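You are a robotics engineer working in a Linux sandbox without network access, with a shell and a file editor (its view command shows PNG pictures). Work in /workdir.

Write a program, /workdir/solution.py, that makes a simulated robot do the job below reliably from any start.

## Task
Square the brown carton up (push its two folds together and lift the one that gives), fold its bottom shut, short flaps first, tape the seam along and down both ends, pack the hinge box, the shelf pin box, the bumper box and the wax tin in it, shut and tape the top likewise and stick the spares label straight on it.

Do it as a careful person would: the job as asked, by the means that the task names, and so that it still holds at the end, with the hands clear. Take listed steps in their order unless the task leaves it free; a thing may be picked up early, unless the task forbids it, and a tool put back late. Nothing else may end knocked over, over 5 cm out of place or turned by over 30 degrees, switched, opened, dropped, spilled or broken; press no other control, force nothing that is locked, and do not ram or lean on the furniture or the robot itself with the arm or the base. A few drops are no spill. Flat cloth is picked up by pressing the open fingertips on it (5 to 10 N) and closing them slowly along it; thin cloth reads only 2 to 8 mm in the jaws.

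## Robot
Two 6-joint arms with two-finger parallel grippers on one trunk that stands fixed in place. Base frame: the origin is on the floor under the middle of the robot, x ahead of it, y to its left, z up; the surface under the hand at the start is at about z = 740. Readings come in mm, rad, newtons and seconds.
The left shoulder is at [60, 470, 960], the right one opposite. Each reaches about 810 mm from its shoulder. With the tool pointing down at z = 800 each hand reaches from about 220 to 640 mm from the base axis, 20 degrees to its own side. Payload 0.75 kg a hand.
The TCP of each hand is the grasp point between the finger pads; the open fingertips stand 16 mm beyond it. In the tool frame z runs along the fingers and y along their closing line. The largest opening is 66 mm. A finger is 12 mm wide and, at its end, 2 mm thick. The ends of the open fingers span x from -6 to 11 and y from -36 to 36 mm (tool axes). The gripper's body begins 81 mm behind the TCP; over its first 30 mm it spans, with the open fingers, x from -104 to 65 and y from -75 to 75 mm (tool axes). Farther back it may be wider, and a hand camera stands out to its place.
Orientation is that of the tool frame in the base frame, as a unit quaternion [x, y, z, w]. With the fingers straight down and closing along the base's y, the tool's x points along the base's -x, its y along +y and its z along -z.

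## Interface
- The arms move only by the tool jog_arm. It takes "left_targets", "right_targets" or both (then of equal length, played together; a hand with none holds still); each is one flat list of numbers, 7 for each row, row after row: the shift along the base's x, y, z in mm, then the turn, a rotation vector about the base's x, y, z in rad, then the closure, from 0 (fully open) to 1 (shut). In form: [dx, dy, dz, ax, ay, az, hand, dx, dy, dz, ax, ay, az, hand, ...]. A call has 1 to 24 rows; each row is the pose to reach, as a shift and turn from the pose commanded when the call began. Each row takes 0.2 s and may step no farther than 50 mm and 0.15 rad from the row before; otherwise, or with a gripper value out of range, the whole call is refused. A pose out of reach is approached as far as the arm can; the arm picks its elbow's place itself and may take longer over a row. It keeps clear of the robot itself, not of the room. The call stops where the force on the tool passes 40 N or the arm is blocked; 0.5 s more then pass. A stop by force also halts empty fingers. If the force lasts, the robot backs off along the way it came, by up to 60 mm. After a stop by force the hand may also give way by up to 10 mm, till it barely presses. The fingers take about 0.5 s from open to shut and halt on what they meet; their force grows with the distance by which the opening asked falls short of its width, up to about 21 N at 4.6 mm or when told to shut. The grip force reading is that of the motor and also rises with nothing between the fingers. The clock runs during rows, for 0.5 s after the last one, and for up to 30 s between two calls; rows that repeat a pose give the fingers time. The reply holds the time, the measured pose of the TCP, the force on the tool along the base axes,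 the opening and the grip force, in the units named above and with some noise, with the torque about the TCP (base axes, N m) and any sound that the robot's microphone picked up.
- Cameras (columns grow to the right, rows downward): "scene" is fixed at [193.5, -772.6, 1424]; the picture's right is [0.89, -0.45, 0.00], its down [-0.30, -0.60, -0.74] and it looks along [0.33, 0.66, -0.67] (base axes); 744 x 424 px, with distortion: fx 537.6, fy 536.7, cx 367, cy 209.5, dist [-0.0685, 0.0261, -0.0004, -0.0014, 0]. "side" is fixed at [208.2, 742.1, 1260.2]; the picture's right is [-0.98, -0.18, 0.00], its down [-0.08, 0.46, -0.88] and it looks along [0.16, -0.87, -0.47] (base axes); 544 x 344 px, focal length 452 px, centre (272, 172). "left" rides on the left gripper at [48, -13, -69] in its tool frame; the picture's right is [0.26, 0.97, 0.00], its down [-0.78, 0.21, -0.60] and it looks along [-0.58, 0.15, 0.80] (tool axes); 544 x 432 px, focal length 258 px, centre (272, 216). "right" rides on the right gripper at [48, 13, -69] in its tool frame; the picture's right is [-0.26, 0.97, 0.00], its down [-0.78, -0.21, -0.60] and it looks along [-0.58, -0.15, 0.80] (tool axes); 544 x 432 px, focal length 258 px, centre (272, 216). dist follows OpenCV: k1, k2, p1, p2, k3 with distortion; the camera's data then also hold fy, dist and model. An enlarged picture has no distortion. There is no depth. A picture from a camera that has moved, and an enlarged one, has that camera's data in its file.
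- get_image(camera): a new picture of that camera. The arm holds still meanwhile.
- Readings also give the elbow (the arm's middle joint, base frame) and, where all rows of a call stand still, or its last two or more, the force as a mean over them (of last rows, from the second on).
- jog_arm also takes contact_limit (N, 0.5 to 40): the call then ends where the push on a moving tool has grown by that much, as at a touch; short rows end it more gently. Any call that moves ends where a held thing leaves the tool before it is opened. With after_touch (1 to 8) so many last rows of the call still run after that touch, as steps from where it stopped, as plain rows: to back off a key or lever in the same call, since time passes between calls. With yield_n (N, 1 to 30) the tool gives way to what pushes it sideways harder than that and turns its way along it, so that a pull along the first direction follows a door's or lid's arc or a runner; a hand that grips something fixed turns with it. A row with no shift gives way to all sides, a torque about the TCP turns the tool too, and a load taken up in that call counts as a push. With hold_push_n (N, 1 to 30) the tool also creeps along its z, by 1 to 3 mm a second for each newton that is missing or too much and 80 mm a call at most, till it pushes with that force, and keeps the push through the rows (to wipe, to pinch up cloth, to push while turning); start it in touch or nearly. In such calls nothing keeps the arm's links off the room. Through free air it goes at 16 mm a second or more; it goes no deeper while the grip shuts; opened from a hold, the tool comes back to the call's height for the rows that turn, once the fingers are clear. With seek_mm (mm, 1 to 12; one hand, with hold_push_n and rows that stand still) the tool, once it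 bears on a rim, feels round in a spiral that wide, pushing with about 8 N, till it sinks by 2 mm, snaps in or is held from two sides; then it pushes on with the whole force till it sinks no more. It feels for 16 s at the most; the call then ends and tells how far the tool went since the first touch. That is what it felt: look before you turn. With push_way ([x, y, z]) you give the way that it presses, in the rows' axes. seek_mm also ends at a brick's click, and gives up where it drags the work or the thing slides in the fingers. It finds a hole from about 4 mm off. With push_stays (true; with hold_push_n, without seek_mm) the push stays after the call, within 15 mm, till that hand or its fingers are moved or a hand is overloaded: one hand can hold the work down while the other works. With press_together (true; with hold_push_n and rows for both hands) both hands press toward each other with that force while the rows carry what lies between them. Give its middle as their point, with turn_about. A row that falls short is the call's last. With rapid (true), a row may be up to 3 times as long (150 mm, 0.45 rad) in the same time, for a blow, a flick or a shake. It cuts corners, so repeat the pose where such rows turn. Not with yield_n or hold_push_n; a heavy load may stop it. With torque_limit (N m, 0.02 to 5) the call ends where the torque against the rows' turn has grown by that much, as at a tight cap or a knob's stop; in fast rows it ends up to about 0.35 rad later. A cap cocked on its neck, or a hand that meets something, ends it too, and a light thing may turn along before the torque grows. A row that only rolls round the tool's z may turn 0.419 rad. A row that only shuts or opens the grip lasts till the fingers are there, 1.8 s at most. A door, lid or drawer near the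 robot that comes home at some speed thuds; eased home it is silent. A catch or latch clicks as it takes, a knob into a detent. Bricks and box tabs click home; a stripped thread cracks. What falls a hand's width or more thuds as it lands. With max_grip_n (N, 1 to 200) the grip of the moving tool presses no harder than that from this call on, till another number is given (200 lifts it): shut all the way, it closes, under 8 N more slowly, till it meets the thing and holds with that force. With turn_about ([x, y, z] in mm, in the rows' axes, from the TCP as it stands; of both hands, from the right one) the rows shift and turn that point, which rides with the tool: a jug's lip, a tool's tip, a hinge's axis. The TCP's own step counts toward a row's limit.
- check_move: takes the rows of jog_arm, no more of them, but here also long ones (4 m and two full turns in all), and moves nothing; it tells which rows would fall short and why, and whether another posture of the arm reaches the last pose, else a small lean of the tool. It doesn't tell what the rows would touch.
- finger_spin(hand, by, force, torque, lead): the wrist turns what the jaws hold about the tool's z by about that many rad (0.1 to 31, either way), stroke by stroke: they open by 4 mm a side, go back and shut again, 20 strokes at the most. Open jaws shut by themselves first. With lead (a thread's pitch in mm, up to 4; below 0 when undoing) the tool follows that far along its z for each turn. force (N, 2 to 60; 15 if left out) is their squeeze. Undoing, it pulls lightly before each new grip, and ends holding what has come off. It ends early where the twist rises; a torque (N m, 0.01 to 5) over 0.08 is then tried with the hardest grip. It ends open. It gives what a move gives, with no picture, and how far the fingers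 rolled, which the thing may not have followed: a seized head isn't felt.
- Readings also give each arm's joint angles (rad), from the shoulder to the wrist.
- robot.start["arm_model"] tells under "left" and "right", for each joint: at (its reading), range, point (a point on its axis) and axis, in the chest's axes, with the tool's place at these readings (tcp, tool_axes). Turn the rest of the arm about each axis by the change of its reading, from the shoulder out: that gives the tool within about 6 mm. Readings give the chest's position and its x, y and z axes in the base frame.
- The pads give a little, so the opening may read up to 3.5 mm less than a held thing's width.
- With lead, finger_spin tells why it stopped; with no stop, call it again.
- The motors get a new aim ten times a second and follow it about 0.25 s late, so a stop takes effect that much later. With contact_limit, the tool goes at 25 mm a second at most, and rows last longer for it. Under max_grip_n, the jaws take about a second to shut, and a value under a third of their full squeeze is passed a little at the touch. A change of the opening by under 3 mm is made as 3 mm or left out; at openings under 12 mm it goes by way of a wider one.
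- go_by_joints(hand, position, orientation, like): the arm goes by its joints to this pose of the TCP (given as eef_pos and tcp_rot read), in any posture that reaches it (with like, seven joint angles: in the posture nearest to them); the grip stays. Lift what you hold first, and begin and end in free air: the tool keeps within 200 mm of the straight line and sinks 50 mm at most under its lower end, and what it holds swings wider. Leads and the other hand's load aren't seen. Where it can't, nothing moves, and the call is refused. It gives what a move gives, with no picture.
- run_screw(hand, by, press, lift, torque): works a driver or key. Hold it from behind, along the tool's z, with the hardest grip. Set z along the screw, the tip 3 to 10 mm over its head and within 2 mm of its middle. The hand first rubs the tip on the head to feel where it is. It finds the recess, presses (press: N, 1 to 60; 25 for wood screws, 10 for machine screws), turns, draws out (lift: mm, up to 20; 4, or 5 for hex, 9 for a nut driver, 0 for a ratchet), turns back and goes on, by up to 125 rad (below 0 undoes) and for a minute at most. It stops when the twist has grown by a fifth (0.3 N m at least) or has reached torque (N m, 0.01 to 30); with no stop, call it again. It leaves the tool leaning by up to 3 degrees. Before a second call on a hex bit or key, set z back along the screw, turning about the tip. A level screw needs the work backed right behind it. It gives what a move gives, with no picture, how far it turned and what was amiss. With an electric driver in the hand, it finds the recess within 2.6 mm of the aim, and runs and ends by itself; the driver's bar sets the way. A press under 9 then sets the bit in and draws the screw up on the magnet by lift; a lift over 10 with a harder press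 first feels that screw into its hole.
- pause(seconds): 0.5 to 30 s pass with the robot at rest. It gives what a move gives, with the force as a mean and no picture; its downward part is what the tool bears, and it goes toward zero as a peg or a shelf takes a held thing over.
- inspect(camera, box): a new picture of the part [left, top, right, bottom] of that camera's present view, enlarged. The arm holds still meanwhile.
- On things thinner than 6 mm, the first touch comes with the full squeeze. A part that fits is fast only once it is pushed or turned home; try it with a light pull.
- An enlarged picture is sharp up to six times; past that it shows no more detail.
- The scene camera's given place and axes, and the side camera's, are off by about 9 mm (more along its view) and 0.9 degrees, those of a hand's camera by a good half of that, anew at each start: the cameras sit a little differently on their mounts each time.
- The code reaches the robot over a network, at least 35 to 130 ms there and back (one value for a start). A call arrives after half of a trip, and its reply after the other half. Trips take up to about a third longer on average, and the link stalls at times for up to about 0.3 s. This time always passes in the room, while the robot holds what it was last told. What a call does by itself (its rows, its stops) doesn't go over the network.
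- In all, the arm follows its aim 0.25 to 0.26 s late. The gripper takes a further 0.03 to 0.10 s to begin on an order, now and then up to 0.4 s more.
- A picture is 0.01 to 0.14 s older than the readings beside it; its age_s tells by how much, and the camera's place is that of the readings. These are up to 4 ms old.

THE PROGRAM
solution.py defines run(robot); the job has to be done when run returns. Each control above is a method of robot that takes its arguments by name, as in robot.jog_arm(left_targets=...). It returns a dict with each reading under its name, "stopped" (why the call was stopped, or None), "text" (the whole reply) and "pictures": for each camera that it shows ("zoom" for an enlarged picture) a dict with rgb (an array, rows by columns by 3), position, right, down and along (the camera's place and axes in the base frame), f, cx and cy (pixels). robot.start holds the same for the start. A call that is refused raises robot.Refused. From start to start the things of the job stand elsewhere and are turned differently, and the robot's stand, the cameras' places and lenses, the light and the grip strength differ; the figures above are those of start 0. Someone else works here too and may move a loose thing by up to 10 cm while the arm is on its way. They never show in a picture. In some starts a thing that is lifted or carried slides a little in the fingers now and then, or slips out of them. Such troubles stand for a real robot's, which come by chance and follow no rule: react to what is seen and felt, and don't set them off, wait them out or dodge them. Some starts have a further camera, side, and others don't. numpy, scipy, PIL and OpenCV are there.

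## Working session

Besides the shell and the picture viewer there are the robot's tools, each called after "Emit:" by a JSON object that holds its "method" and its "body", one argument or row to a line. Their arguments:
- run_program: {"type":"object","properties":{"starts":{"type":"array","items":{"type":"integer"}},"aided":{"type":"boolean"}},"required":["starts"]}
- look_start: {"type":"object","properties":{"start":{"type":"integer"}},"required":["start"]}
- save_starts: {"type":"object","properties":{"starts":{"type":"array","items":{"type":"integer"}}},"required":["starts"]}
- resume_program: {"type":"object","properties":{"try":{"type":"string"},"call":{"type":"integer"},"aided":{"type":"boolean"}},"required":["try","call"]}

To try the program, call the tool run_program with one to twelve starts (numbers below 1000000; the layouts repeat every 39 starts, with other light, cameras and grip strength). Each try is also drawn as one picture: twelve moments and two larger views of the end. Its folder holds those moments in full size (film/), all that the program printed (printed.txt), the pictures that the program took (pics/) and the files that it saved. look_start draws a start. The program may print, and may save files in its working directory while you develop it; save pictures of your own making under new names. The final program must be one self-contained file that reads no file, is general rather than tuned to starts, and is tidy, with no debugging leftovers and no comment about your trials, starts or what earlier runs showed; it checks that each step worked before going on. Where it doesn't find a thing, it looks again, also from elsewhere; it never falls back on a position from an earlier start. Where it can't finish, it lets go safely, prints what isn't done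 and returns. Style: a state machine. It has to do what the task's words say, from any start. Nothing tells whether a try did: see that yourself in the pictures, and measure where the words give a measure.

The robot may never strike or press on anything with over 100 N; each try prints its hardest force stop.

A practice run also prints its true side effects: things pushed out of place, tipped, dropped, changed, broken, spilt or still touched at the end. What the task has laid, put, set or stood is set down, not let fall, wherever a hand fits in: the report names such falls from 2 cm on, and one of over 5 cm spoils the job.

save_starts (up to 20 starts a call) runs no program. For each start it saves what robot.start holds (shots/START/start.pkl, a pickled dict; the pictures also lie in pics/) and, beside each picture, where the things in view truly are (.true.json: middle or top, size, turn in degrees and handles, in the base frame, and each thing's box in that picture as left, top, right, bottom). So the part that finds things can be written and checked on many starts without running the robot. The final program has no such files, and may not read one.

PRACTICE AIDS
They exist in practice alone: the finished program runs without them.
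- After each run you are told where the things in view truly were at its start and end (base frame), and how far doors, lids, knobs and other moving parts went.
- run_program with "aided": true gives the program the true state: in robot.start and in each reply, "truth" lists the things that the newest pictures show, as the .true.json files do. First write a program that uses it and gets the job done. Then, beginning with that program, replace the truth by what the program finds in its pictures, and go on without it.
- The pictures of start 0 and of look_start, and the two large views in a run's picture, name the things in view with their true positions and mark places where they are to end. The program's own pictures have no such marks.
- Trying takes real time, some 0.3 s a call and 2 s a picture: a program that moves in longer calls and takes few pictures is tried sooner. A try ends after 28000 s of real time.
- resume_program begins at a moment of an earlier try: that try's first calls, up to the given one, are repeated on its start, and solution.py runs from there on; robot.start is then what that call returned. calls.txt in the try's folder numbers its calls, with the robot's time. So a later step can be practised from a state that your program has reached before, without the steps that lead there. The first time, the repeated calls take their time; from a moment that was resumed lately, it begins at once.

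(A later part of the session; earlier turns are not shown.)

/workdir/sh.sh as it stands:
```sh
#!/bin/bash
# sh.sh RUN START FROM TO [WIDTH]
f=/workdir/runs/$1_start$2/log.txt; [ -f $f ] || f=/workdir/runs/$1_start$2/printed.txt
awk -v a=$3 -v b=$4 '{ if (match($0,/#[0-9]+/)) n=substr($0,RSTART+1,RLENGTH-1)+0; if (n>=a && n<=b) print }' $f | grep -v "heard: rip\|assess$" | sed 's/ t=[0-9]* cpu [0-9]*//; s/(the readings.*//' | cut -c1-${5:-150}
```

```bash
cd /workdir; cat src/c_world.py; sed -n '/^class View/,$p' src/b_vision.py | grep -n "def \|^class " 
```

```text
# --------------------------------------------------------------------- world

class Box(namedtuple("Box", "centre axes half")):
    SIGNS = corners((-1, 1), (-1, 1), (-1, 1))

    @classmethod
    def spanning(cls, *spans):
        low, high = np.array(spans, float).T
        return cls((low + high) / 2, np.eye(3), (high - low) / 2)

    def moved(self, p, R):
        return Box(p + R @ self.centre, R @ self.axes, self.half)

    def points(self, pitch=None):
        """The corners, or points all over the faces."""
        signs = self.SIGNS
        if pitch:
            signs = corners(*[np.linspace(-1, 1, 2 + int(2 * h / pitch)) for h in self.half])
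            signs = signs[np.abs(signs).max(1) == 1]
        return self.centre + (signs * self.half) @ self.axes.T


def distances(points, boxes):
    """How far each point is from the nearest box, up to 80 mm; below zero inside one."""
    nearest = np.full(points.shape[:-1], 80.0)
    cloud = points.reshape(-1, 3)
    low, high = cloud.min(0) - 80, cloud.max(0) + 80
    for box in boxes:
        extent = np.abs(box.axes) @ box.half
        if (box.centre + extent < low).any() or (box.centre - extent > high).any():
            continue
        out = np.abs((points - box.centre) @ box.axes) - box.half
        nearest = np.minimum(nearest, np.linalg.norm(np.maximum(out, 0), axis=-1) + np.minimum(out.max(-1), 0))
    return nearest


TRUNK = Box.spanning((-200, 184), (-560, 560), (0, 833))
TOP = Box.spanning((100, 1000), (-1200, 600), (0, TABLE))
HAND_BODY = np.vstack([Box.spanning(*spans).points(22) for spans in (
    ((-35, 35), (-75, 75), (-97, -72)), ((38, 64), (-34, 34), (-94, -68)),
    ((-115, -40), (-21, 21), (-132, -88)), ((-38, 38), (-38, 38), (-180, -97)))])


def finger_points(opening):
    """Points on the fingers, in the tool frame."""
    return np.array([(x, side * (opening / 2 + y), z) for side in (1, -1) for z in np.linspace(16, -60, 7)
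                     for x in (-3 - 0.36 * (16 - z), 10 + 0.16 * (16 - z)) for y in (0, 3 + 0.36 * (16 - z))])


class Table:
    """The outline of the table top."""

    def __init__(self, views):
        grid = level_grid(np.arange(188, 900, 4.0), np.arange(-900, 620, 4.0), TABLE)
        votes = sum(view.from_above(np.maximum(view.evidence(("table",)), 0), grid) for view in views)
        mask = cv2.morphologyEx((votes > 0.9).astype(np.uint8), cv2.MORPH_OPEN, np.ones((5, 5)))
        _, labels, stats, _ = cv2.connectedComponentsWithStats(mask)
        cells = grid[(mask > 0) & (stats[labels, cv2.CC_STAT_AREA] > 400)]
        if len(cells) < 3000:
            raise Failure("the table was not found")
        self.outline = cv2.convexHull(cells[:, :2].astype(np.float32))[:, 0].astype(float)
        self.top = np.insert(self.outline, 2, TABLE, axis=1)
        self.front = np.arange(188, 400.0)[np.argmax(self.inside(corners(np.arange(188, 400), (-150,))) > 0)]

    def inside(self, points):
        """How far points lie inside the outline."""
        sides = np.roll(self.outline, -1, 0) - self.outline
        normals = sides[:, ::-1] * (-1, 1) / np.linalg.norm(sides, axis=1, keepdims=True)
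        return (points[..., :2] @ normals.T - (self.outline * normals).sum(1)).min(-1)


class Thing:
    """A rigid thing that stands on the table: what shows of it in which colours, and the room it takes."""

    def __init__(self, name, solids, colours, bulk, yaws, area):
        self.name, self.solids, self.colours, self.bulk, self.yaws = name, solids, colours, bulk, yaws
        self.area = np.array(area, float).T
        self.place, self.foot = None, TABLE

    def pose(self, place=None):
        x, y, yaw = self.place if place is None else place
        return vec(x, y, self.foot), rz(yaw)

    def boxes(self, place=None):
        return [box.moved(*self.pose(place)) for box in self.bulk]

    def shape(self, x, y, yaw):
        return placed(self.solids, x, y, yaw, self.foot)

    def refit(self, views, starts=None):
        """Take the place over that these views show near the known one, if they show the thing well."""
        place, quality = fit(views, self.shape, self.colours, starts or [self.place], (5, 5, 6 * (len(self.yaws) > 1)))
        if quality > 0.45:
            self.place = place
        return quality > 0.45

    def search(self, views, table, near=None):
        """Find the thing anywhere in its part of the table, or so near to where it was."""
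        low, high = (self.place[:2] - near, self.place[:2] + near) if near else self.area

        def region(points):
            return (table.inside(points) > 0) & ((points >= low) & (points <= high)).all(-1)

        self.foot = TABLE
        return self.refit(views, likely_places(views, self.solids, self.colours, self.yaws, region))


class Good(Thing):
    """One of the things to pack; its long side is its x."""

    def __init__(self, name, colour, length, width, height, is_round=False):
        self.size, self.is_round = vec(length, width, height), is_round
        box = Box(EZ * height / 2, np.eye(3), self.size / 2 - vec(2, 2, 0) * is_round)
        solid = drum(0, 0, width / 2, (0, height)) if is_round else box.points()
        super().__init__(name, [solid], ((colour,), ("white",)), [box], [0] if is_round else range(0, 180, 15),
                         ((180, 720), (-330, 600)))


class Feeder(Thing):
    """The block from which the label stands out toward the robot."""

    def __init__(self):
        super().__init__("label feeder", [corners((-59, 59), (-60, 60), (0, 73))], (("dark",), ("white",)),
                         [Box.spanning((-59, 59), (-60, 60), (0, 75))], range(-45, 46, 15), ((440, 760), (-160, 320)))


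class Label(Thing):
    """The label. Its x points away from the end by which it is taken."""

    HEIGHT = 75.0  # on the feeder

    def __init__(self):
        super().__init__("label", [corners((-57, 57), (-38, 38), (self.HEIGHT,))], (("white",), ("dark",)), [],
                         range(-45, 46, 15), ((400, 760), (-160, 320)))
        self.hold = None  # the pose of the holding hand in its frame
        self.stuck = False

    def refit_hold(self, views, hand):
        """Take over how the label sits in the jaws of a hand with this pose; False if it is not there."""
        def pinch(x, y, yaw):
            return vec(x - 44, y, 0) + rz(yaw) @ vec(44, 0, 0), rz(yaw)

        def shape(x, y, yaw, droop):
            p, R = held(held(hand, inverse(self.hold)), pinch(x, y, yaw))
            bends = np.radians(droop * vec(0, 0.5, 0.85, 1))
            spine = np.cumsum([vec(-57, 0, 0), *(vec(13, 34, 34, 33) * [np.cos(bends), 0 * bends, -np.sin(bends)]).T], axis=0)
            return [p + (spine[i:i + 2, None] + np.outer((-38, 38), EY)).reshape(-1, 3) @ R.T for i in range(4)]

        values, quality = fit(views, shape, self.colours, corners((0,), (0,), (0,), (0, 15, 30)), (4, 4, 4, 6))
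        self.debug = values, quality
        if quality > 0.45:
            self.hold = held(inverse(pinch(*values[:3])), self.hold)
        return quality > 0.45


class Flat(Thing):
    """The carton before it is squared up; its two folds lie at the ends of its y."""

    def __init__(self):
        wedge = np.vstack([corners((-135, 135), (204,), (0, 7)), corners((-135, 135), (35, -204), (3, 13.5))])
        super().__init__("flat carton", [wedge], (("card",), ("dark",)), [Box.spanning((-137, 137), (-206, 206), (0, 14))],
                         range(-54, 55, 6), ((260, 660), (-520, 60)))


class Gun(Thing):
    """The tape gun. It lies on its side, with its x from the handle to the roller."""

    HANDLE = corners((-149, -23.5), (-28.5, -7.5), (14, 44))
    ROLL = (37.5, 9)
    GRIP, ROLLER, NOSE = vec(-52, -18, 26), vec(141.5, -50.5, 29), vec(153.5, -50.5, 0)
    HOLD = vec(-58, -18, 17, 49)

    def __init__(self):
        bulk = [Box.spanning((-153, -20), (-30, -7), (0, 46)), Box.spanning((-30, 154), (-63, -10), (0, 58)),
                *(Box(vec(*self.ROLL, 29), rz(a), vec(54, 22, 29)) for a in range(0, 180, 45))]
        super().__init__("tape gun", [self.HANDLE, drum(*self.ROLL, 36.5, (54,))], (("red",), ()), bulk,
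                         range(-40, 61, 10), ((260, 660), (-780, -280)))
        self.home = None
        self.hold = None  # while it is held: where the jaws are on it, and how far it has swung down in them

    def hand(self, hold=None):
        """The pose of the holding hand in the gun's frame."""
        *point, swing = self.hold if hold is None else hold
        return vec(*point), ry(-swing) @ rz(180) @ DOWN

    def refit_hold(self, view):
        """Take over how the gun sits in the jaws from the holding hand's view, if that shows it well."""
        handle, both = view.evidence(("red",), ("dark",)), view.evidence(("red", "tape"), ("dark", "card"))
        roll = drum(*self.ROLL, 54, (5, 53))

        def shape(hold):
            p, R = held(view.arm.pose(view.q), inverse(self.hand(hold)))
            return [p + points @ R.T for points in (self.HANDLE, roll)]

        def score(hold):
            return view.total(shape(hold)[:1], handle) + view.total(shape(hold), both)

        starts = [(*self.hold[:3], swing) for swing in (self.hold[3], 20, 40, 60)]
        hold = climb(score, max(starts, key=score), (4, 1, 4, 4), 6)[0]
        if view.total(shape(hold)[:1], handle) > 0.6 * view.total(shape(hold)[:1], np.abs(handle)) + 500:
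            self.hold = hold


class Carton:
    """The carton as four walls and eight flaps.

    Its frame lies in the middle of the walls, y along the long ones and z toward the end that is worked on.
    Lying, that end faces the robot. Flap angles run from 0, in line with the wall, to 90, shut."""

    HALF = vec(87, 122, 50.5)  # to the middle of the board
    BOARD, FLAP, SHORT_HINGE = 3.5, 85.0, 46.0
    COLOURS = (("card",), ("dark", "tape"))
    PIECES = ([(-124, z) for z in (-41, -26, -11)] + [(y, 0) for y in range(-110, 111, 20)]
              + [(124, z) for z in (-11, -26, -41)])

    def __init__(self):
        self.place = None
        self.lying, self.floored = True, False  # floored: the other end is shut
        self.shear = 90.0  # the angle between the walls
        self.short, self.long = np.zeros(2), np.zeros(2)  # left and right; far and near

    def pose(self, place=None, shear=None):
        x, y, yaw = self.place if place is None else place
        if self.lying:
            return vec(x, y, TABLE + 2 + 87 * np.sin(np.radians(shear or self.shear))), rz(yaw) @ ry(-90)
        return vec(x, y, TABLE + (52.5 if self.floored else 136)), rz(yaw)

    def point(self, x, y, z):
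        p, R = self.pose()
        return p + R @ vec(x, y, z)

    def boxes(self, place=None, shear=None, long=None):
        across = rz((shear or self.shear) - 90)[:, 0]
        upper = [*(self.long if long is None else long), *self.short]
        walls = [(s * 87 * across, s * EY, 122, 50.5) for s in (1, -1)]
        walls += [(s * 122 * EY, -s * across, 87, self.SHORT_HINGE) for s in (1, -1)]
        boxes = []
        for (middle, along, reach, hinge), angle in zip(walls, np.radians(upper)):
            out = np.cross(along, EZ)
            boxes.append(Box(middle, np.column_stack([along, EZ, out]), vec(reach + 1, 50.5, 1.75)))
            for end, bend in ((1, angle), (-1, np.pi / 2 * self.floored)):
                way = end * np.cos(bend) * EZ - np.sin(bend) * out
                boxes.append(Box(middle + end * hinge * EZ + way * self.FLAP / 2,
                                 np.column_stack([along, way, np.cross(along, way)]), vec(reach - 2, self.FLAP / 2, 1.75)))
        pose = self.pose(place, shear)
        return [box.moved(*pose) for box in boxes]

    def taped(self, views, end=1):
        """For each piece of the tape's way over an end, from the right wall over the seam to the left wall:
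        whether it looks warmer than the card on both sides of it."""
        axes, marks = self.pose()[1], np.zeros(len(self.PIECES), bool)
        for view in views:
            warmth, shown = view.tones()[..., 0], (~view.hidden).astype(np.float32)
            for i, (y, z) in enumerate(self.PIECES):
                normal, along = (np.sign(y) * axes[:, 1], axes[:, 2]) if z else (end * axes[:, 2], axes[:, 1])
                patch = self.point(0, y, end * (52.5 + z)) + corners((-12, 12), (-3, 3)) @ [axes[:, 0], along]
                patches = [[patch + x * axes[:, 0]] for x in (0, -45, 45)]
                areas = [view.total(solids, shown) for solids in patches]
                if unit(view.at - patch[0]) @ normal > 0.3 and min(areas[0], max(areas[1:])) > 8:
                    middle, *sides = (view.total(solids, warmth * shown) / area for solids, area in zip(patches, areas) if area > 8)
                    marks[i] |= middle - np.mean(sides) > 0.11 and middle - max(sides) > 0.05
        return marks

    def refit(self, views, table):
        """Take over the state near the known one that these views show best.

        Returns how well it accounts for all the card that they show, up to 1."""
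        def shape(*values):
            values = np.clip(values, *limits)
            return [box.points() for box in self.boxes(values[:3], values[3], values[4:])]

        squaring = self.lying and not self.floored
        limits = ((0, -999, self.place[2] - 40, 2 if squaring else 70, -75, -75), (999, 999, self.place[2] + 40, 112, 90, 90))
        starts = [(*(self.place + shift), shear, *self.long) for shift in corners(*[(0, -40, 40, -80, 80)] * 2, (0,))
                  for shear in (self.shear, *[15, 50, 85] * squaring)]
        steps = (8, 8, 4, 4 * (not self.floored), *[8 * (not self.lying)] * 2)
        values = np.clip(fit(views, shape, self.COLOURS, starts, steps, 5, table.top, vec(0, 0, 0, 5, 10, 10))[0], *limits)
        self.place, self.shear, self.long = values[:3], values[3], values[4:]
        if not self.lying:
            self.place[2] = wrap(self.place[2] + 45, 180) - 45
        if self.long[0] < 70:  # while it is open, the near flap shows only its edge or reaches out beyond the table
            self.long[1] = self.long[0]
        around = [drum(*self.place[:2], 230, (TABLE, TABLE + 200))]
        images = [view.evidence(*self.COLOURS) * view.paint([table.top]) for view in views]
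        return (sum(view.total(shape(*values), image) for view, image in zip(views, images))
                / max(sum(view.total(around, np.maximum(image, 0)) for view, image in zip(views, images)), 2000))


def level(arms, points, things):
    """Turn and shift both calibrations so that points seen on the tops of things get their known heights."""
    middle, rows, misses = vec(420, -100, TABLE), [], []
    for thing in things:
        p, R = thing.pose()
        local, solid = (points - p) @ R, thing.solids[0]
        top = np.interp(local[:, 1], (35, 204), (13.5, 7)) if isinstance(thing, Flat) else solid[:, 2].max()
        miss = top - local[:, 2]
        on = (np.abs(local[:, :2]) < solid[:, :2].max(0) - 6).all(1) & (np.abs(miss) < 8)
        for side in (local[:, 1] > 0, local[:, 1] <= 0):
            if (on & side).sum() >= 10:
                x, y = points[on & side, :2].mean(0) - middle[:2]
                rows.append((1, y, -x))
                misses.append(np.median(miss[on & side]))
    priors = np.diag([1 / 4, 1 / 0.006, 1 / 0.006])
    lift, *tilt = np.linalg.lstsq(np.vstack([*rows, priors]), [*misses, 0, 0, 0], rcond=None)[0]
    for arm in arms:
        arm.errors[6:9] += lift * EZ + np.cross([*tilt, 0], arm.shoulder - middle)
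        arm.errors[9:11] += tilt
1:class View:
4:    def __init__(self, arm, picture, opening):
12:    def placed(self, errors):
16:    def settle(self):
23:    def project(self, points):
27:    def rays(self, pixels):
32:    def outlines(self, solids):
44:    def paint(self, solids):
51:    def tones(self):
56:    def evidence(self, own, maybe=()):
72:    def total(self, solids, image):
87:    def from_above(self, image, grid):
94:def level_grid(xs, ys, z):
100:def features(view):
119:def matches(views):
137:def calibrate(views):
145:    def sights(x):
150:    def misses(x):
174:def table_tone(views):
186:def placed(solids, x, y, yaw, z=TABLE):
192:def climb(score, start, steps, rounds=5):
212:def fit(views, shape, colours, starts, steps, rounds=5, backdrop=None, inertia=0):
219:    def score(values):
231:def likely_places(views, solids, colours, yaws, region):
```

```bash
cd /workdir; sed -n '1,125p' src/b_vision.py; sed -n '/^def table_tone/,$p' src/b_vision.py; cat dry.py; nproc; free -g
```

```text
# ------------------------------------------------------------------ pictures

def corners(*spans):
    """The corners of the box with these spans along x, y and z."""
    return np.array(list(itertools.product(*spans)), float)


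def drum(x, y, radius, heights):
    """Points round an upright cylinder."""
    return np.array([(x + radius * np.cos(a), y + radius * np.sin(a), z)
                     for a in np.linspace(0, 2 * np.pi, 24, endpoint=False) for z in heights])


def finger(opening, side):
    """Points that enclose one finger, in the tool frame."""
    inner = side * opening / 2
    return np.vstack([corners((-3, 10), (inner, inner + side * 3), (16,)),
                      corners((-36, 25), (inner, inner + side * 38), (-62,))])


COLOURS = {  # mean and spread of warmth and of distance from green, against the table's
    "table": ((0.03, 0.0), (0.11, 0.04)), "grey": ((0.01, 0.165), (0.09, 0.04)),
    "card": ((0.35, 0.14), (0.09, 0.045)), "tape": ((0.8, 0.07), (0.13, 0.08)),
    "blue": ((-0.55, 0.17), (0.13, 0.09)), "red": ((0.55, 0.72), (0.2, 0.15)),
    "green": ((-0.05, -0.4), (0.15, 0.07)), "yellow": ((1.15, -0.5), (0.3, 0.15))}


class View:
    """A picture of a hand camera, placed by the arm's calibration."""

    def __init__(self, arm, picture, opening):
        self.arm, self.q, self.opening = arm, arm.q, opening
        self.rgb, self.f, self.centre = picture["rgb"], picture["f"], vec(picture["cx"], picture["cy"]) - 0.5
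        p, R = arm.chain(arm.q)[:2]
        axes = Rotation.from_matrix(np.column_stack([picture[k] for k in ("right", "down", "along")])).as_matrix()
        self.mount = R.T @ (picture["position"] - p), R.T @ axes
        self.settle()

    def placed(self, errors):
        p, R = self.arm.pose(self.q, errors)
        return p + R @ (self.mount[0] + errors[12:15]), R @ turn(errors[15:18]) @ self.mount[1]

    def settle(self):
        """Take the arm's present calibration over."""
        self.at, self.axes = self.placed(self.arm.errors)
        self.shares, self.known = None, {}
        p, R = self.arm.pose(self.q)
        self.hidden = cv2.dilate(self.paint([p + finger(self.opening, s) @ R.T for s in (1, -1)]), np.ones((15, 15))) > 0

    def project(self, points):
        local = (points - self.at) @ self.axes
        return self.centre + self.f * local[..., :2] / np.maximum(local[..., 2:], 5)

    def rays(self, pixels):
        """Unit directions in the camera's own axes."""
        local = np.insert((pixels - self.centre) / self.f, 2, 1, axis=-1)
        return local / np.linalg.norm(local, axis=-1, keepdims=True)

    def outlines(self, solids):
        """The outlines of convex solids, as far as they are in front of the camera, in sixteenths of a pixel."""
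        for points in solids:
            depth = (points - self.at) @ self.axes[:, 2] - 10
            if depth.max() <= 0:
                continue
            if depth.min() < 0:
                near, far = points[depth <= 0], points[depth > 0, None]
                share = depth[depth > 0, None] / (depth[depth > 0, None] - depth[depth <= 0])
                points = np.vstack([far[:, 0], (far + share[..., None] * (near - far)).reshape(-1, 3)])
            yield cv2.convexHull((self.project(points) * 16).round().astype(np.int32))

    def paint(self, solids):
        """A mask of what these convex solids cover."""
        mask = np.zeros(self.rgb.shape[:2], np.uint8)
        for outline in self.outlines(solids):
            cv2.fillConvexPoly(mask, outline, 1, shift=4)
        return mask

    def tones(self):
        """For each pixel: how warm it is, how far from green, and how bright, all as logarithms."""
        r, g, b = np.moveaxis(np.log(cv2.GaussianBlur(self.rgb.astype(np.float32), (0, 0), 0.8) + 6), 2, 0)
        return np.dstack([0.6 * (r - g) - 0.8 * (b - g), 0.8 * (r - g) + 0.6 * (b - g), (r + g + b) / 3])

    def evidence(self, own, maybe=()):
        """1 where a pixel has one of the own colours, -1 where it has not, 0 where that tells nothing."""
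        if self.shares is None:
            tones = self.tones() - self.arm.table_tone
            cost = np.array([(((tones[..., :2] - mean) / spread) ** 2).sum(2) for mean, spread in COLOURS.values()],
                            np.float32)
            odds = np.exp((cost.min(0) - cost) / 2)
            self.shares = dict(zip(COLOURS, (odds / odds.sum(0)).astype(np.float16)))
            grey, bright = self.shares.pop("grey"), np.clip(tones[..., 2] / 0.2 + 0.5, 0, 1)
            self.shares.update(white=grey * bright, dark=grey * (1 - bright))
            self.lit = np.clip((tones[..., 2] + 1.9) / 0.4, 0, 1) * ~self.hidden
        if (own, maybe) not in self.known:
            plus, zero = (sum(self.shares[c].astype(np.float32) for c in group) for group in (own, maybe))
            self.known[own, maybe] = ((2 * plus + zero - 1) * self.lit).astype(np.float32)
        return self.known[own, maybe]

    def total(self, solids, image):
        """The sum of an image over what the solids cover."""
        outlines = list(self.outlines(solids))
        if not outlines:
            return 0.0
        points = np.vstack(outlines)[:, 0] // 16
        low = np.maximum(points.min(0) - 1, 0)
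        part = image[low[1]:max(points[:, 1].max() + 2, 0), low[0]:max(points[:, 0].max() + 2, 0)]
        if not part.size:
            return 0.0
        mask = np.zeros(part.shape, np.uint8)
        for outline in outlines:
            cv2.fillConvexPoly(mask, outline - low * 16, 1, shift=4)
        return cv2.mean(part, mask)[0] * cv2.countNonZero(mask)

    def from_above(self, image, grid):
        """An image of this view resampled at a grid of points; zero where they are not seen."""
        pixels = self.project(grid).astype(np.float32)
        pixels[(grid - self.at) @ self.axes[:, 2] < 50] = -99
        return cv2.remap(image, pixels, None, cv2.INTER_LINEAR)


def level_grid(xs, ys, z):
    return np.dstack([*np.meshgrid(xs, ys, indexing="ij"), np.full((len(xs), len(ys)), z)])

def table_tone(views):
    """The colour of the table as this camera renders it."""
    patch = [corners((260, 600), (-550, 300), (TABLE,))]
    tones = np.vstack([view.tones()[(view.paint(patch) > 0) & ~view.hidden][::7] for view in views])
    tone = vec(0.03, -0.16, 0)
    for _ in range(5):
        tone = np.median(tones[(np.abs(tones - tone)[:, :2] < (0.2, 0.06)).all(1)], axis=0)
    return tone.astype(np.float32)


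# ------------------------------------------------------------ finding things

def placed(solids, x, y, yaw, z=TABLE):
    """Solids given about their foot, put at a place."""
    R = rz(yaw)
    return [vec(x, y, z) + points @ R.T for points in solids]


def climb(score, start, steps, rounds=5):
    """Pattern search for the top of a score; the steps halve in each round."""
    x, steps = np.array(start, float), np.array(steps, float)
    best = score(x)
    for _ in range(rounds):
        for _ in range(12):
            before = x
            for step in np.diag(steps)[steps > 0]:
                for trial in (x + step, x - step):
                    if (value := score(trial)) > best:
                        x, best = trial, value
                        break
            if x is before:
                break
            if (value := score(2 * x - before)) > best:
                x, best = 2 * x - before, value
        steps = steps / 2
    return x, best


def fit(views, shape, colours, starts, steps, rounds=5, backdrop=None, inertia=0):
    """The values for which shape(*values) covers the colours best, and how well it does, from -1 to 1.

    With a backdrop, only the pixels in front of that solid count.
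    inertia: how many pixels it takes to draw a value one unit away from the first start."""
    images = [view.evidence(*colours) * (1 if backdrop is None else view.paint([backdrop])) for view in views]

    def score(values):
        solids = shape(*values)
        return sum(view.total(solids, image) for view, image in zip(views, images)) - (inertia * np.abs(values - expected)).sum()

    expected = vec(*starts[0])
    starts = sorted(np.array(starts, float), key=score, reverse=True)[:3]
    rough = max((climb(score, start, steps, 2) for start in starts), key=lambda result: result[1])[0]
    values, best = climb(score, rough, np.array(steps) / 4, rounds - 2)
    seen = sum(view.total(shape(*values), np.abs(image)) for view, image in zip(views, images))
    return values, best / max(seen, 150)


def likely_places(views, solids, colours, yaws, region):
    """For each yaw, the place within the region where the top of a thing matches the pictures best."""
    pitch, top = 4.0, max(points[:, 2].max() for points in solids)
    grid = level_grid(np.arange(60, 860, pitch), np.arange(-860, 620, pitch), TABLE + top)
    plan = sum(view.from_above(view.evidence(*colours), grid) for view in views)
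    plan /= 0.5 + sum(view.from_above(np.abs(view.evidence(*colours)), grid) for view in views)
    allowed = region(grid[..., :2])
    reach = int(max(np.hypot(*points[:, :2].T).max() for points in solids) / pitch) + 1
    places = []
    for yaw in yaws:
        kernel = np.zeros((2 * reach + 1,) * 2, np.float32)
        for points in solids:
            outline = ((points @ rz(yaw).T)[:, 1::-1] / pitch + reach).round().astype(np.int32)
            cv2.fillConvexPoly(kernel, cv2.convexHull(outline), 1)
        match = np.where(allowed, cv2.filter2D(plan, -1, kernel, borderType=cv2.BORDER_CONSTANT), -np.inf)
        places.append((*grid.reshape(-1, 3)[match.argmax(), :2], yaw))
    return places
# dry.py SOURCE [first] [stop]: run the states with ideal kinematics and no pictures. SOURCE: cal set number or run/ck
import sys,glob,pickle,time
__name__='solution'
import types; M=sys.modules['solution']=types.ModuleType('solution')
exec('\n'.join(open(f).read() for f in sorted(glob.glob('/workdir/src/*.py'))+['/workdir/dev.py']),M.__dict__); globals().update({k:v for k,v in M.__dict__.items() if not k.startswith('__')})
class Fake:
    n=0; clock=0; truth={}; fresh=set()
class Dry(Job):
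    quiet=False; width=None
    def follow(s,tracks,forces=None,free=True,rest=1,**o):
        for h,Q in tracks.items():
            a=s.arms[h]; m=min((np.array(Q)-a.LIMITS[0]).min(),(a.LIMITS[1]-np.array(Q)).min())
            if m<0.03 and not s.quiet: print('     margin',h,round(m,2),Q[-1])
            a.q=np.array(Q[-1]); a.goal=a.command=a.q
        s.robot.clock+=.2*len(Q)+.7; s.robot.n+=1
    def play(s,*a,**k): s.robot.clock+=1
    def wait(s,t): s.robot.clock+=t
    def view(s,h): s.robot.clock+=3; return None
    def opening(s,h): return 66*(1-s.arms[h].grip)
    def short_angle(s,h): return 170
    def check_gun(s):
        s.arms[RIGHT].grip=2/3; Gun.refit_hold=lambda *a:True; super().check_gun()
    def grip(s,c,**k): super().grip({h:2/3 if s.now=='fetch_gun' and v==1 else v for h,v in c.items()},**k)
    def has(s,h,g): return True
    def confirm(s,t,v): return True
    def heard(s,x): return 1
    def see_carton(s,*a):
        s.former=None; return super().see_carton(*a)
    def lay_tape(s):
        r=super().lay_tape(); s.laid[:10]=True; return r
    def spin(s):
        r=super().spin(); s.laid=s.laid[::-1] if s.carton.place[2]==0 else s.laid; return r
    def fold_long(s):
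        s.laid=np.zeros(18,bool); Carton.taped=lambda c,v,e=1:s.laid.copy(); return super().fold_long()
    def plan_standing(s,*a):
        r=super().plan_standing(*a)
        if s.now=='stand' and (r[0]<.5 or not s.quiet): print('     stand %.2f'%r[0],s.carton.place.round(),s.station)
        return r
    def plan_packing(s,g,e,p):
        r=super().plan_packing(g,e,p)
        if s.now=='pack' and r[0]>.05 and (r[0]<.5 or not s.quiet or max(x[0] for x in e)<.5): print('     pack %s %.2f'%(g.name,r[0]),np.round([x[0] for x in e][:5],2).tolist(),'pitch %.0f'%np.degrees(np.arccos(-r[1][1][2,2])))
        return r
    def choose(s,options,way_of,boxes=(),grip=None):
        import inspect; who=inspect.stack()[1].function
        o,q=super().choose(options,way_of,boxes,grip); m=[round(float(s.rate(h,w,boxes,grip)[0]),2) for h,w in way_of(o).items()]
        if min(m)<.5 or not s.quiet and who!='look': print('     %s %s %s'%(who,str(o)[:50].replace('\n',''),m))
        return o,q
    def plan_squaring(s,*a):
        r=super().plan_squaring(*a)
        if s.now!='lay_out' and r[1]: print('     square %.2f'%r[0],r[1][2:])
        return r
    def transfer(s,h,g,places):
        p=g.place; r=super().transfer(h,g,places)
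        if not s.quiet or not r: print('     transfer',h,g.name,p.round(),'->',g.place.round() if r else 'NO',len(places))
        return r
def surveyed(s):
    f=f'/workdir/v/sv{s}.pkl'
    if not glob.glob(f):
        D,T,S=pickle.load(open(f'/workdir/runs/080_start{s}/cal.pkl','rb'))
        Fake.start=S; b=Dry(Fake())
        for h,q,c in D: b.arms[h].q=q; b.views.append(View(b.arms[h],c,66))
        b.points=calibrate(b.views)
        for h,arm in b.arms.items(): arm.table_tone=table_tone([v for v in b.views if v.arm is arm]); arm.q=arm.goal=arm.command=b.PARK
        b.survey(); b.robot.truth={t['name']:t for t in T}
        print(' | '.join(compare(b,t) for t in b.things if t is not b.carton),b.table.front)
        pickle.dump((0,'lay_out',{k:v for k,v in b.__dict__.items() if k!='robot'}),open(f,'wb'))
    return f
def load(src):
    f=surveyed(src) if src.isdigit() else src if src.endswith('.pkl') else glob.glob('/workdir/runs/%s*/ck_%s.pkl'%tuple(src.split('/')))[0]
    n,state,d=Any(open(f,'rb')).load(); b=Dry(type('F',(Fake,),{'start':d['reply']})()); b.__dict__.update(d); defaults(b); return b,state
def dry(b,state,stop=None):
    Thing.refit=lambda s,v,st=None:(st and setattr(s,'place',st[0])) or True; Carton.refit=lambda s,*a,**k:True; Carton.taped=lambda *a:np.zeros(18,bool); Label.refit_hold=lambda *a:True
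    state=getattr(b,state)
    while state and state.__name__!=stop:
        b.now=state.__name__; t=time.time()
        if not b.quiet: print('  ',b.now,'t=%.0f'%b.robot.clock)
        state=state()
        if b.now=='lay_out': print('     flat',b.flat.place.round(),'move',(b.bench-b.flat.place).round(),'station',b.station.round())
        if time.time()-t>6: print('     cpu %s %.0f'%(b.now,time.time()-t))
if sys.argv[0].endswith('dry.py'):
    args=[a for a in sys.argv[1:] if a!='-q']; Dry.quiet='-q' in sys.argv
    for src in args[0].split(','):
        b,state=load(src); print('=====',src)
        try: dry(b,state,args[1] if len(args)>1 else None)
        except Failure as f: print('   FAIL in',b.now,f)
2
               total        used        free      shared  buff/cache   available
Mem:               3           0           3           0           0           3
Swap:              0           0           0
```

```bash
cd /workdir; ls runs | tail -20; ls runs/110_start42 | head -100 | tr '\n' ' '; df -h . | tail -1
```

```text
105_start0
106_start0
107_start0
108_start1
108_start17
108_start31
108_start7
109_start17
110_start40
110_start41
110_start42
110_start43
110_start44
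110_start45
110_start47
110_start49
110_start50
110_start51
110_start52
110_start56
calls.txt ck_101.pkl ck_115.pkl ck_129.pkl ck_137.pkl ck_140.pkl ck_157.pkl ck_162.pkl ck_178.pkl ck_183.pkl ck_192.pkl ck_196.pkl ck_204.pkl ck_207.pkl ck_218.pkl ck_227.pkl ck_229.pkl ck_230.pkl ck_233.pkl ck_236.pkl ck_241.pkl ck_250.pkl ck_255.pkl ck_259.pkl ck_270.pkl ck_281.pkl ck_307.pkl ck_316.pkl ck_320.pkl ck_325.pkl ck_328.pkl ck_334.pkl ck_337.pkl ck_340.pkl ck_349.pkl ck_370.pkl ck_379.pkl ck_383.pkl ck_395.pkl ck_400.pkl ck_411.pkl ck_414.pkl ck_419.pkl ck_422.pkl ck_438.pkl ck_457.pkl ck_460.pkl ck_467.pkl ck_47.pkl ck_470.pkl ck_487.pkl ck_505.pkl ck_508.pkl ck_521.pkl ck_540.pkl ck_543.pkl ck_557.pkl ck_577.pkl ck_578.pkl ck_581.pkl ck_584.pkl ck_587.pkl ck_590.pkl ck_591.pkl ck_594.pkl ck_595.pkl ck_598.pkl ck_599.pkl ck_602.pkl ck_603.pkl ck_606.pkl ck_61.pkl ck_72.pkl ck_75.pkl ck_83.pkl ck_86.pkl film film.png gun_228.pkl gun_282.pkl gun_285.pkl gun_293.pkl gun_308.pkl gun_310.pkl gun_350.pkl gun_353.pkl gun_361.pkl gun_371.pkl gun_373.pkl pics printed.txt see_162.pkl see_183.pkl see_196.pkl see_207.pkl see_220.pkl see_236.pkl see_243.pkl see_259.pkl see_272.pkl /dev/vda        252G   18G   65G  22% /
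```

```bash
cd /workdir; for s in 40 41 42 43 44 45 47 49 50 51 52 56; do echo "--- $s"; grep -n "STOP\|heard: th\|^[a-z_]*: \|END\|Not done" runs/110_start$s/printed.txt | sed 's/(the readings.*//' | cut -c1-170 | head -14; done; tail -3 runs/110_start50/calls.txt; ls runs/110_start50 | grep -v "pkl\|png"
```

```text
--- 40
103:roll: the hands find no way to do this step
109:roll: the hands find no way to do this step
115:roll: the hands find no way to do this step
121:roll: the hands find no way to do this step
127:roll: the hands find no way to do this step
133:roll: the hands find no way to do this step
134:Not done: packing the hinge box, packing the wax tin, packing the shelf pin box, packing the bumper box, shutting and taping the top, sticking the label on
135:END failures {'roll': 6}
--- 41
134:fold_long: the hands find no way to do this step
207:END failures {'fold_long': 1}
--- 42
10:  #69 STOP stopped in row 2 (left hand): the force on the tool passed its limit at 47 N 
11:clear: the shelf pin box is not in the grip
16:  #80 STOP stopped in row 2 (left hand): the force on the tool passed its limit at 40 N 
17:clear: the shelf pin box is not in the grip
48:  #229 STOP stopped in row 24 (right hand): the held thing left the tool; the commanded pose is now the measured one
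49:  #229 heard: thud
50:lay_tape: an arm was stopped on its way
53:return_gun: the tape gun has left the grip
65:fetch_gun: the tape gun does not stay in its place
143:  #451 STOP stopped in row 11 (right hand): the force on the tool passed its limit at 47 N 
144:  #452 STOP stopped in row 15 (right hand): the force on the tool passed its limit at 40 N 
172:pack: the bumper box does not show in the carton
178:pack: the right arm cannot reach [ 326. -154.  794.]
184:relay: the bumper box cannot be brought within reach
--- 43
206:END failures {}
--- 44
35:  #178 STOP stopped in row 10 (right hand): the held thing left the tool; the commanded pose is now the measured one
36:  #178 heard: thud
37:lay_tape: an arm was stopped on its way
40:return_gun: the tape gun has left the grip
51:fetch_gun: the tape gun is not to be found
64:fetch_gun: the tape gun is not to be found
77:fetch_gun: the tape gun is not to be found
90:fetch_gun: the tape gun is not to be found
103:fetch_gun: the tape gun is not to be found
116:fetch_gun: the tape gun is not to be found
117:Not done: shutting and taping the bottom, packing the hinge box, packing the wax tin, packing the shelf pin box, packing the bumper box, shutting and taping the top, 
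118:END failures {'lay_tape': 1, 'return_gun': 1, 'fetch_gun': 6}
--- 45
208:stick_label: the left arm cannot reach [ 324. -117.  927.]
212:stick_label: the left arm cannot reach [ 324. -117.  969.]
216:stick_label: the left arm cannot reach [ 324. -117.  969.]
220:stick_label: the left arm cannot reach [ 324. -117.  969.]
224:stick_label: the left arm cannot reach [ 324. -117.  969.]
228:stick_label: the left arm cannot reach [ 324. -117.  969.]
229:Not done: sticking the label on
230:END failures {'stick_label': 6}
--- 47
10:clear: the hinge box is not in the grip
21:crack: the carton does not open
27:crack: the carton does not open
33:crack: the hands cannot get at the carton's folds
39:crack: the hands cannot get at the carton's folds
45:crack: the hands cannot get at the carton's folds
51:crack: the carton does not open
52:Not done: squaring the carton up, shutting and taping the bottom, packing the hinge box, packing the wax tin, packing the shelf pin box, packing the bumper box, shutti
53:END failures {'clear': 1, 'crack': 6}
--- 49
8:clear: the bumper box is not in the grip
21:crack: the carton does not open
46:  #222 STOP stopped in row 6 (left hand): the force on the tool passed its limit at 62 N 
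50:fetch_gun: the long flaps are not held down
55:  #237 STOP stopped in row 3 (left hand): the force on the tool passed its limit at 42 N 
56:  #238 STOP stopped in row 13 (left hand): the force on the tool passed its limit at 40 N 
87:  #377 STOP stopped in row 6 (right hand): the arm was blocked (hand on something outside); the commanded pose is now the measured one
90:fetch_gun: the long flaps are not held down
98:  #400 STOP stopped in row 11 (right hand): the force on the tool passed its limit at 52 N 
99:shift: an arm was stopped on its way
104:fold_long: the long flaps jam
109:  #422 STOP stopped in row 12 (right hand): the force on the tool passed its limit at 47 N 
110:shift: an arm was stopped on its way
118:fold_short: a short flap does not go in far enough
--- 50
83:  #257 STOP stopped in row 19 (right hand): the force on the tool passed its limit at 43 N 
84:  #258 STOP stopped in row 11 (right hand): the force on the tool passed its limit at 40 N 
106:  #346 STOP stopped in row 5 (right hand): the held thing left the tool; the commanded pose is now the measured one
107:  #351 heard: thud
108:pack: the wax tin does not show in the carton
112:assess: the carton is not as it should be
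117:shift: the hands find no way to do this step
122:shift: the hands find no way to do this step
128:relay: the wax tin cannot be brought within reach
133:shift: the hands find no way to do this step
137:assess: the carton is not as it should be
142:shift: the hands find no way to do this step
146:assess: the carton is not as it should be
150:assess: the carton is not as it should be
--- 51
10:  #64 STOP stopped in row 5 (left hand): the force on the tool passed its limit at 40 N 
11:clear: the hinge box is not in the grip
62:lay_tape: the hands find no way to do this step
82:lay_tape: the right arm cannot reach [ 360. -426. 1211.]
131:lay_tape: the right arm cannot reach [ 393. -340. 1140.]
147:lay_tape: the right arm cannot reach [ 391. -340. 1142.]
163:lay_tape: the right arm cannot reach [ 393. -340. 1140.]
236:END failures {'clear': 1, 'lay_tape': 5, 'hold_seam': 1}
--- 52
213:stick_label: the label is not in the grip
221:stick_label: the label is not in the grip
227:  #690 STOP stopped in row 4 (left hand): the held thing left the tool; the commanded pose is now the measured one
230:stick_label: the label is not in the grip
238:stick_label: the label is not in the grip
246:stick_label: the label is not in the grip
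251:END failures {'stick_label': 5}
--- 56
128:  #454 STOP stopped in row 5 (right hand): the held thing left the tool; the commanded pose is now the measured one
129:pack: the shelf pin box is not to be found
235:stick_label: the label is not in the grip
241:fetch_label: the hands find no way to do this step
249:stick_label: the label is not in the grip
255:fetch_label: the hands find no way to do this step
260:END failures {'hold_seam': 1, 'pack': 1, 'fold_long': 1, 'stick_label': 2, 'fetch_label': 2}
475 895.4 s jog_arm
476 897.3 s jog_arm
477 902.1 s jog_arm
calls.txt
film
pics
printed.txt
solution.py
```

```bash
cd /workdir; ./sh.sh 110 42 215 310 170; ./sh.sh 110 44 165 200 170; ls runs/110_start44/pics | grep png | tr '\n' ' ' | cut -c1-900; ls runs/110_start44/film
```

```text
== #218 fetch_gun
   taped ..................
  #220 seen [ 349.  -152.5    0.2] sh 96 [90. 90.] [90. 90.] [1.05] | true c[348, -152, 876] y0.9 bBf=90 fBf=90 lBf=93 lw=92 rBf=93
  #223 confirm True tape [436, -622, 1] err [-5.3 -0.9] -0
== #227 lay_tape
  #228 hold [-58.5 -16.7  17.6  48.4] centre err [-2.4 -2.9  4.9] tilt 50/50 yaw 1/2
  #229 STOP stopped in row 24 (right hand): the held thing left the tool; the commanded pose is now the measured one
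  #229 heard: thud
lay_tape: an arm was stopped on its way
== #229 recover
== #229 return_gun
return_gun: the tape gun has left the grip
== #230 recover
   taped .......##.........
  #236 seen [ 345.5 -151.5    1.8] sh 94 [90. 90.] [90. 90.] [1.11] | true c[345, -150, 876] y1.9 bBf=54 fBf=53 lBf=93 lw=91 rBf=93
== #236 hold_seam
== #241 fetch_gun
   taped ..................
  #243 seen [ 347.5 -154.5    2. ] sh 92 [90. 90.] [90. 90.] [1.05] | true c[348, -154, 876] y1.7 bBf=90 fBf=90 lBf=93 lw=91 rBf=93
  #246 confirm False tape [578, -466, 20] err [101.1 124.2] 37
  #248 confirm False tape [453, -585, 40] err [-24.4   5.1] -33
  #250 confirm False tape [474, -594, 72] err [-3.3 -3.7] -1
fetch_gun: the tape gun does not stay in its place
== #250 recover
  #259 seen [ 361.  -152.5   -2.2] sh 91 [90. 90.] [90. 58.] [1.07] | true c[360, -152, 876] y-2.1 bBf=54 fBf=54 lBf=93 lw=91 rBf=93
== #259 fold_long
== #270 fetch_gun
   taped ..................
  #272 seen [ 361.  -152.5   -2.2] sh 93 [90. 90.] [90. 90.] [1.05] | true c[360, -152, 876] y-2.1 bBf=90 fBf=90 lBf=93 lw=91 rBf=93
  #275 confirm True tape [473, -594, 73] err [-3.6 -3.7] -0
== #281 lay_tape
  #282 hold [-57.  -17.8  17.   49. ] centre err [-0.7 -1.1  2.8] tilt 50/49 yaw 75/75
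  #285 hold [-59.  -17.4  17.8  49.5] centre err [-0.1 -0.6  1.6] tilt 90/90 yaw 88/89
  #293 hold [-58.5 -18.   17.8  49.6] centre err [ 1.4 -0.1  1.4] tilt 90/89 yaw 89/94
  #306 heard: snap
== #307 return_gun
  #308 hold [-59.8 -17.9  17.8  51.9] centre err [ 3.5 -0.4  1.1] tilt 93/90 yaw 77/88
  #310 hold [-58.5 -18.1  17.8  49.1] centre err [-2.2 -0.9  1.5] tilt 50/49 yaw 74/73
== #165 fetch_gun
   taped ..................
  #167 seen [ 335.  -144.5   -4. ] sh 94 [90. 90.] [90. 90.] [1.03] | true c[329, -144, 876] y-3.3 bBf=90 fBf=90 lBf=93 ltf=4 lw=92 rBf=93
  #170 confirm True tape [472, -594, 9] err [ 3.7 -3.2] 0
== #174 lay_tape
  #175 hold [-56.  -16.6  18.   28. ] centre err [ 8.4 -3.9  2.8] tilt 29/28 yaw 9/9
  #178 STOP stopped in row 10 (right hand): the held thing left the tool; the commanded pose is now the measured one
  #178 heard: thud
lay_tape: an arm was stopped on its way
== #178 recover
== #178 return_gun
return_gun: the tape gun has left the grip
== #179 recover
   taped .........#........
  #185 seen [ 334.  -147.5   -4. ] sh 91 [90. 90.] [90. 90.] [1.03] | true c[330, -144, 876] y-2.4 bBf=53 fBf=53 lBf=93 ltf=4 lw=92 rBf=92
== #185 hold_seam
== #189 fetch_gun
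   taped ..................
  #191 seen [ 335.5 -149.5   -2. ] sh 93 [90. 90.] [90. 90.] [1.03] | true c[330, -150, 876] y-1.9 bBf=90 fBf=90 lBf=93 ltf=4 lw=91 rBf=92
  #195 confirm False tape [327, -488, -2] err [-159.9  212. ] -37
  #197 confirm False tape [390, -350, 60] err [ 12.5 160.7] -44
fetch_gun: the tape gun is not to be found
000_left.png 000_right.png 000_scene.png 000_side.png 003_left.png 006_left.png 008_left.png 012_left.png 015_left.png 017_left.png 020_left.png 022_left.png 025_left.png 029_left.png 033_right.png 037_right.png 039_right.png 042_right.png 044_right.png 047_right.png 049_right.png 052_right.png 054_right.png 058_right.png 062_left.png 076_left.png 078_left.png 091_left.png 093_left.png 094_right.png 102_left.png 103_right.png 121_left.png 122_right.png 140_left.png 141_right.png 157_left.png 158_right.png 170_left.png 171_right.png 182_left.png 183_right.png 197_right.png 201_right.png 206_right.png 216_left.png 217_right.png 223_right.png 228_right.png 230_right.png 232_right.png 235_left.png 239_right.png 242_left.png 245_right.png 248_left.png 252_right.png 255_left.png 258_right.png 264_left.png 265_right.png 276_left.png 277_right.png 285_right.png 288_right.png 291_left.png 295_rig
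00_0s.png
01_30s.png
02_69s.png
03_127s.png
04_160s.png
05_233s.png
06_298s.png
07_411s.png
08_509s.png
09_635s.png
10_876s.png
11_949s.png
```

```bash
cd /workdir; python3 mont.py v/a.png 3 0.9 runs/110_start44/film/06_298s.png runs/110_start44/film/07_411s.png runs/110_start44/film/08_509s.png runs/110_start44/pics/228_right.png runs/110_start44/pics/232_right.png runs/110_start44/pics/239_right.png; cat mont.py
```

```text
import sys
from PIL import Image, ImageDraw
def mont(files,out,cols,scale=1.0,labels=None):
    ims=[Image.open(f).convert('RGB') for f in files]
    ims=[i.resize((int(i.width*scale),int(i.height*scale)),Image.LANCZOS) for i in ims]
    w=max(i.width for i in ims);h=max(i.height for i in ims)
    rows=(len(ims)+cols-1)//cols
    M=Image.new('RGB',(w*cols,h*rows))
    d=ImageDraw.Draw(M)
    for k,i in enumerate(ims):
        M.paste(i,((k%cols)*w,(k//cols)*h))
        t=labels[k] if labels else files[k][-28:]
        d.rectangle([(k%cols)*w,(k//cols)*h,(k%cols)*w+7*len(t),(k//cols)*h+12],fill=(0,0,0))
        d.text(((k%cols)*w+2,(k//cols)*h),t,fill=(255,255,0))
    M.save(out)
if __name__=='__main__':
    mont(sys.argv[4:],sys.argv[1],int(sys.argv[2]),float(sys.argv[3]))
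```

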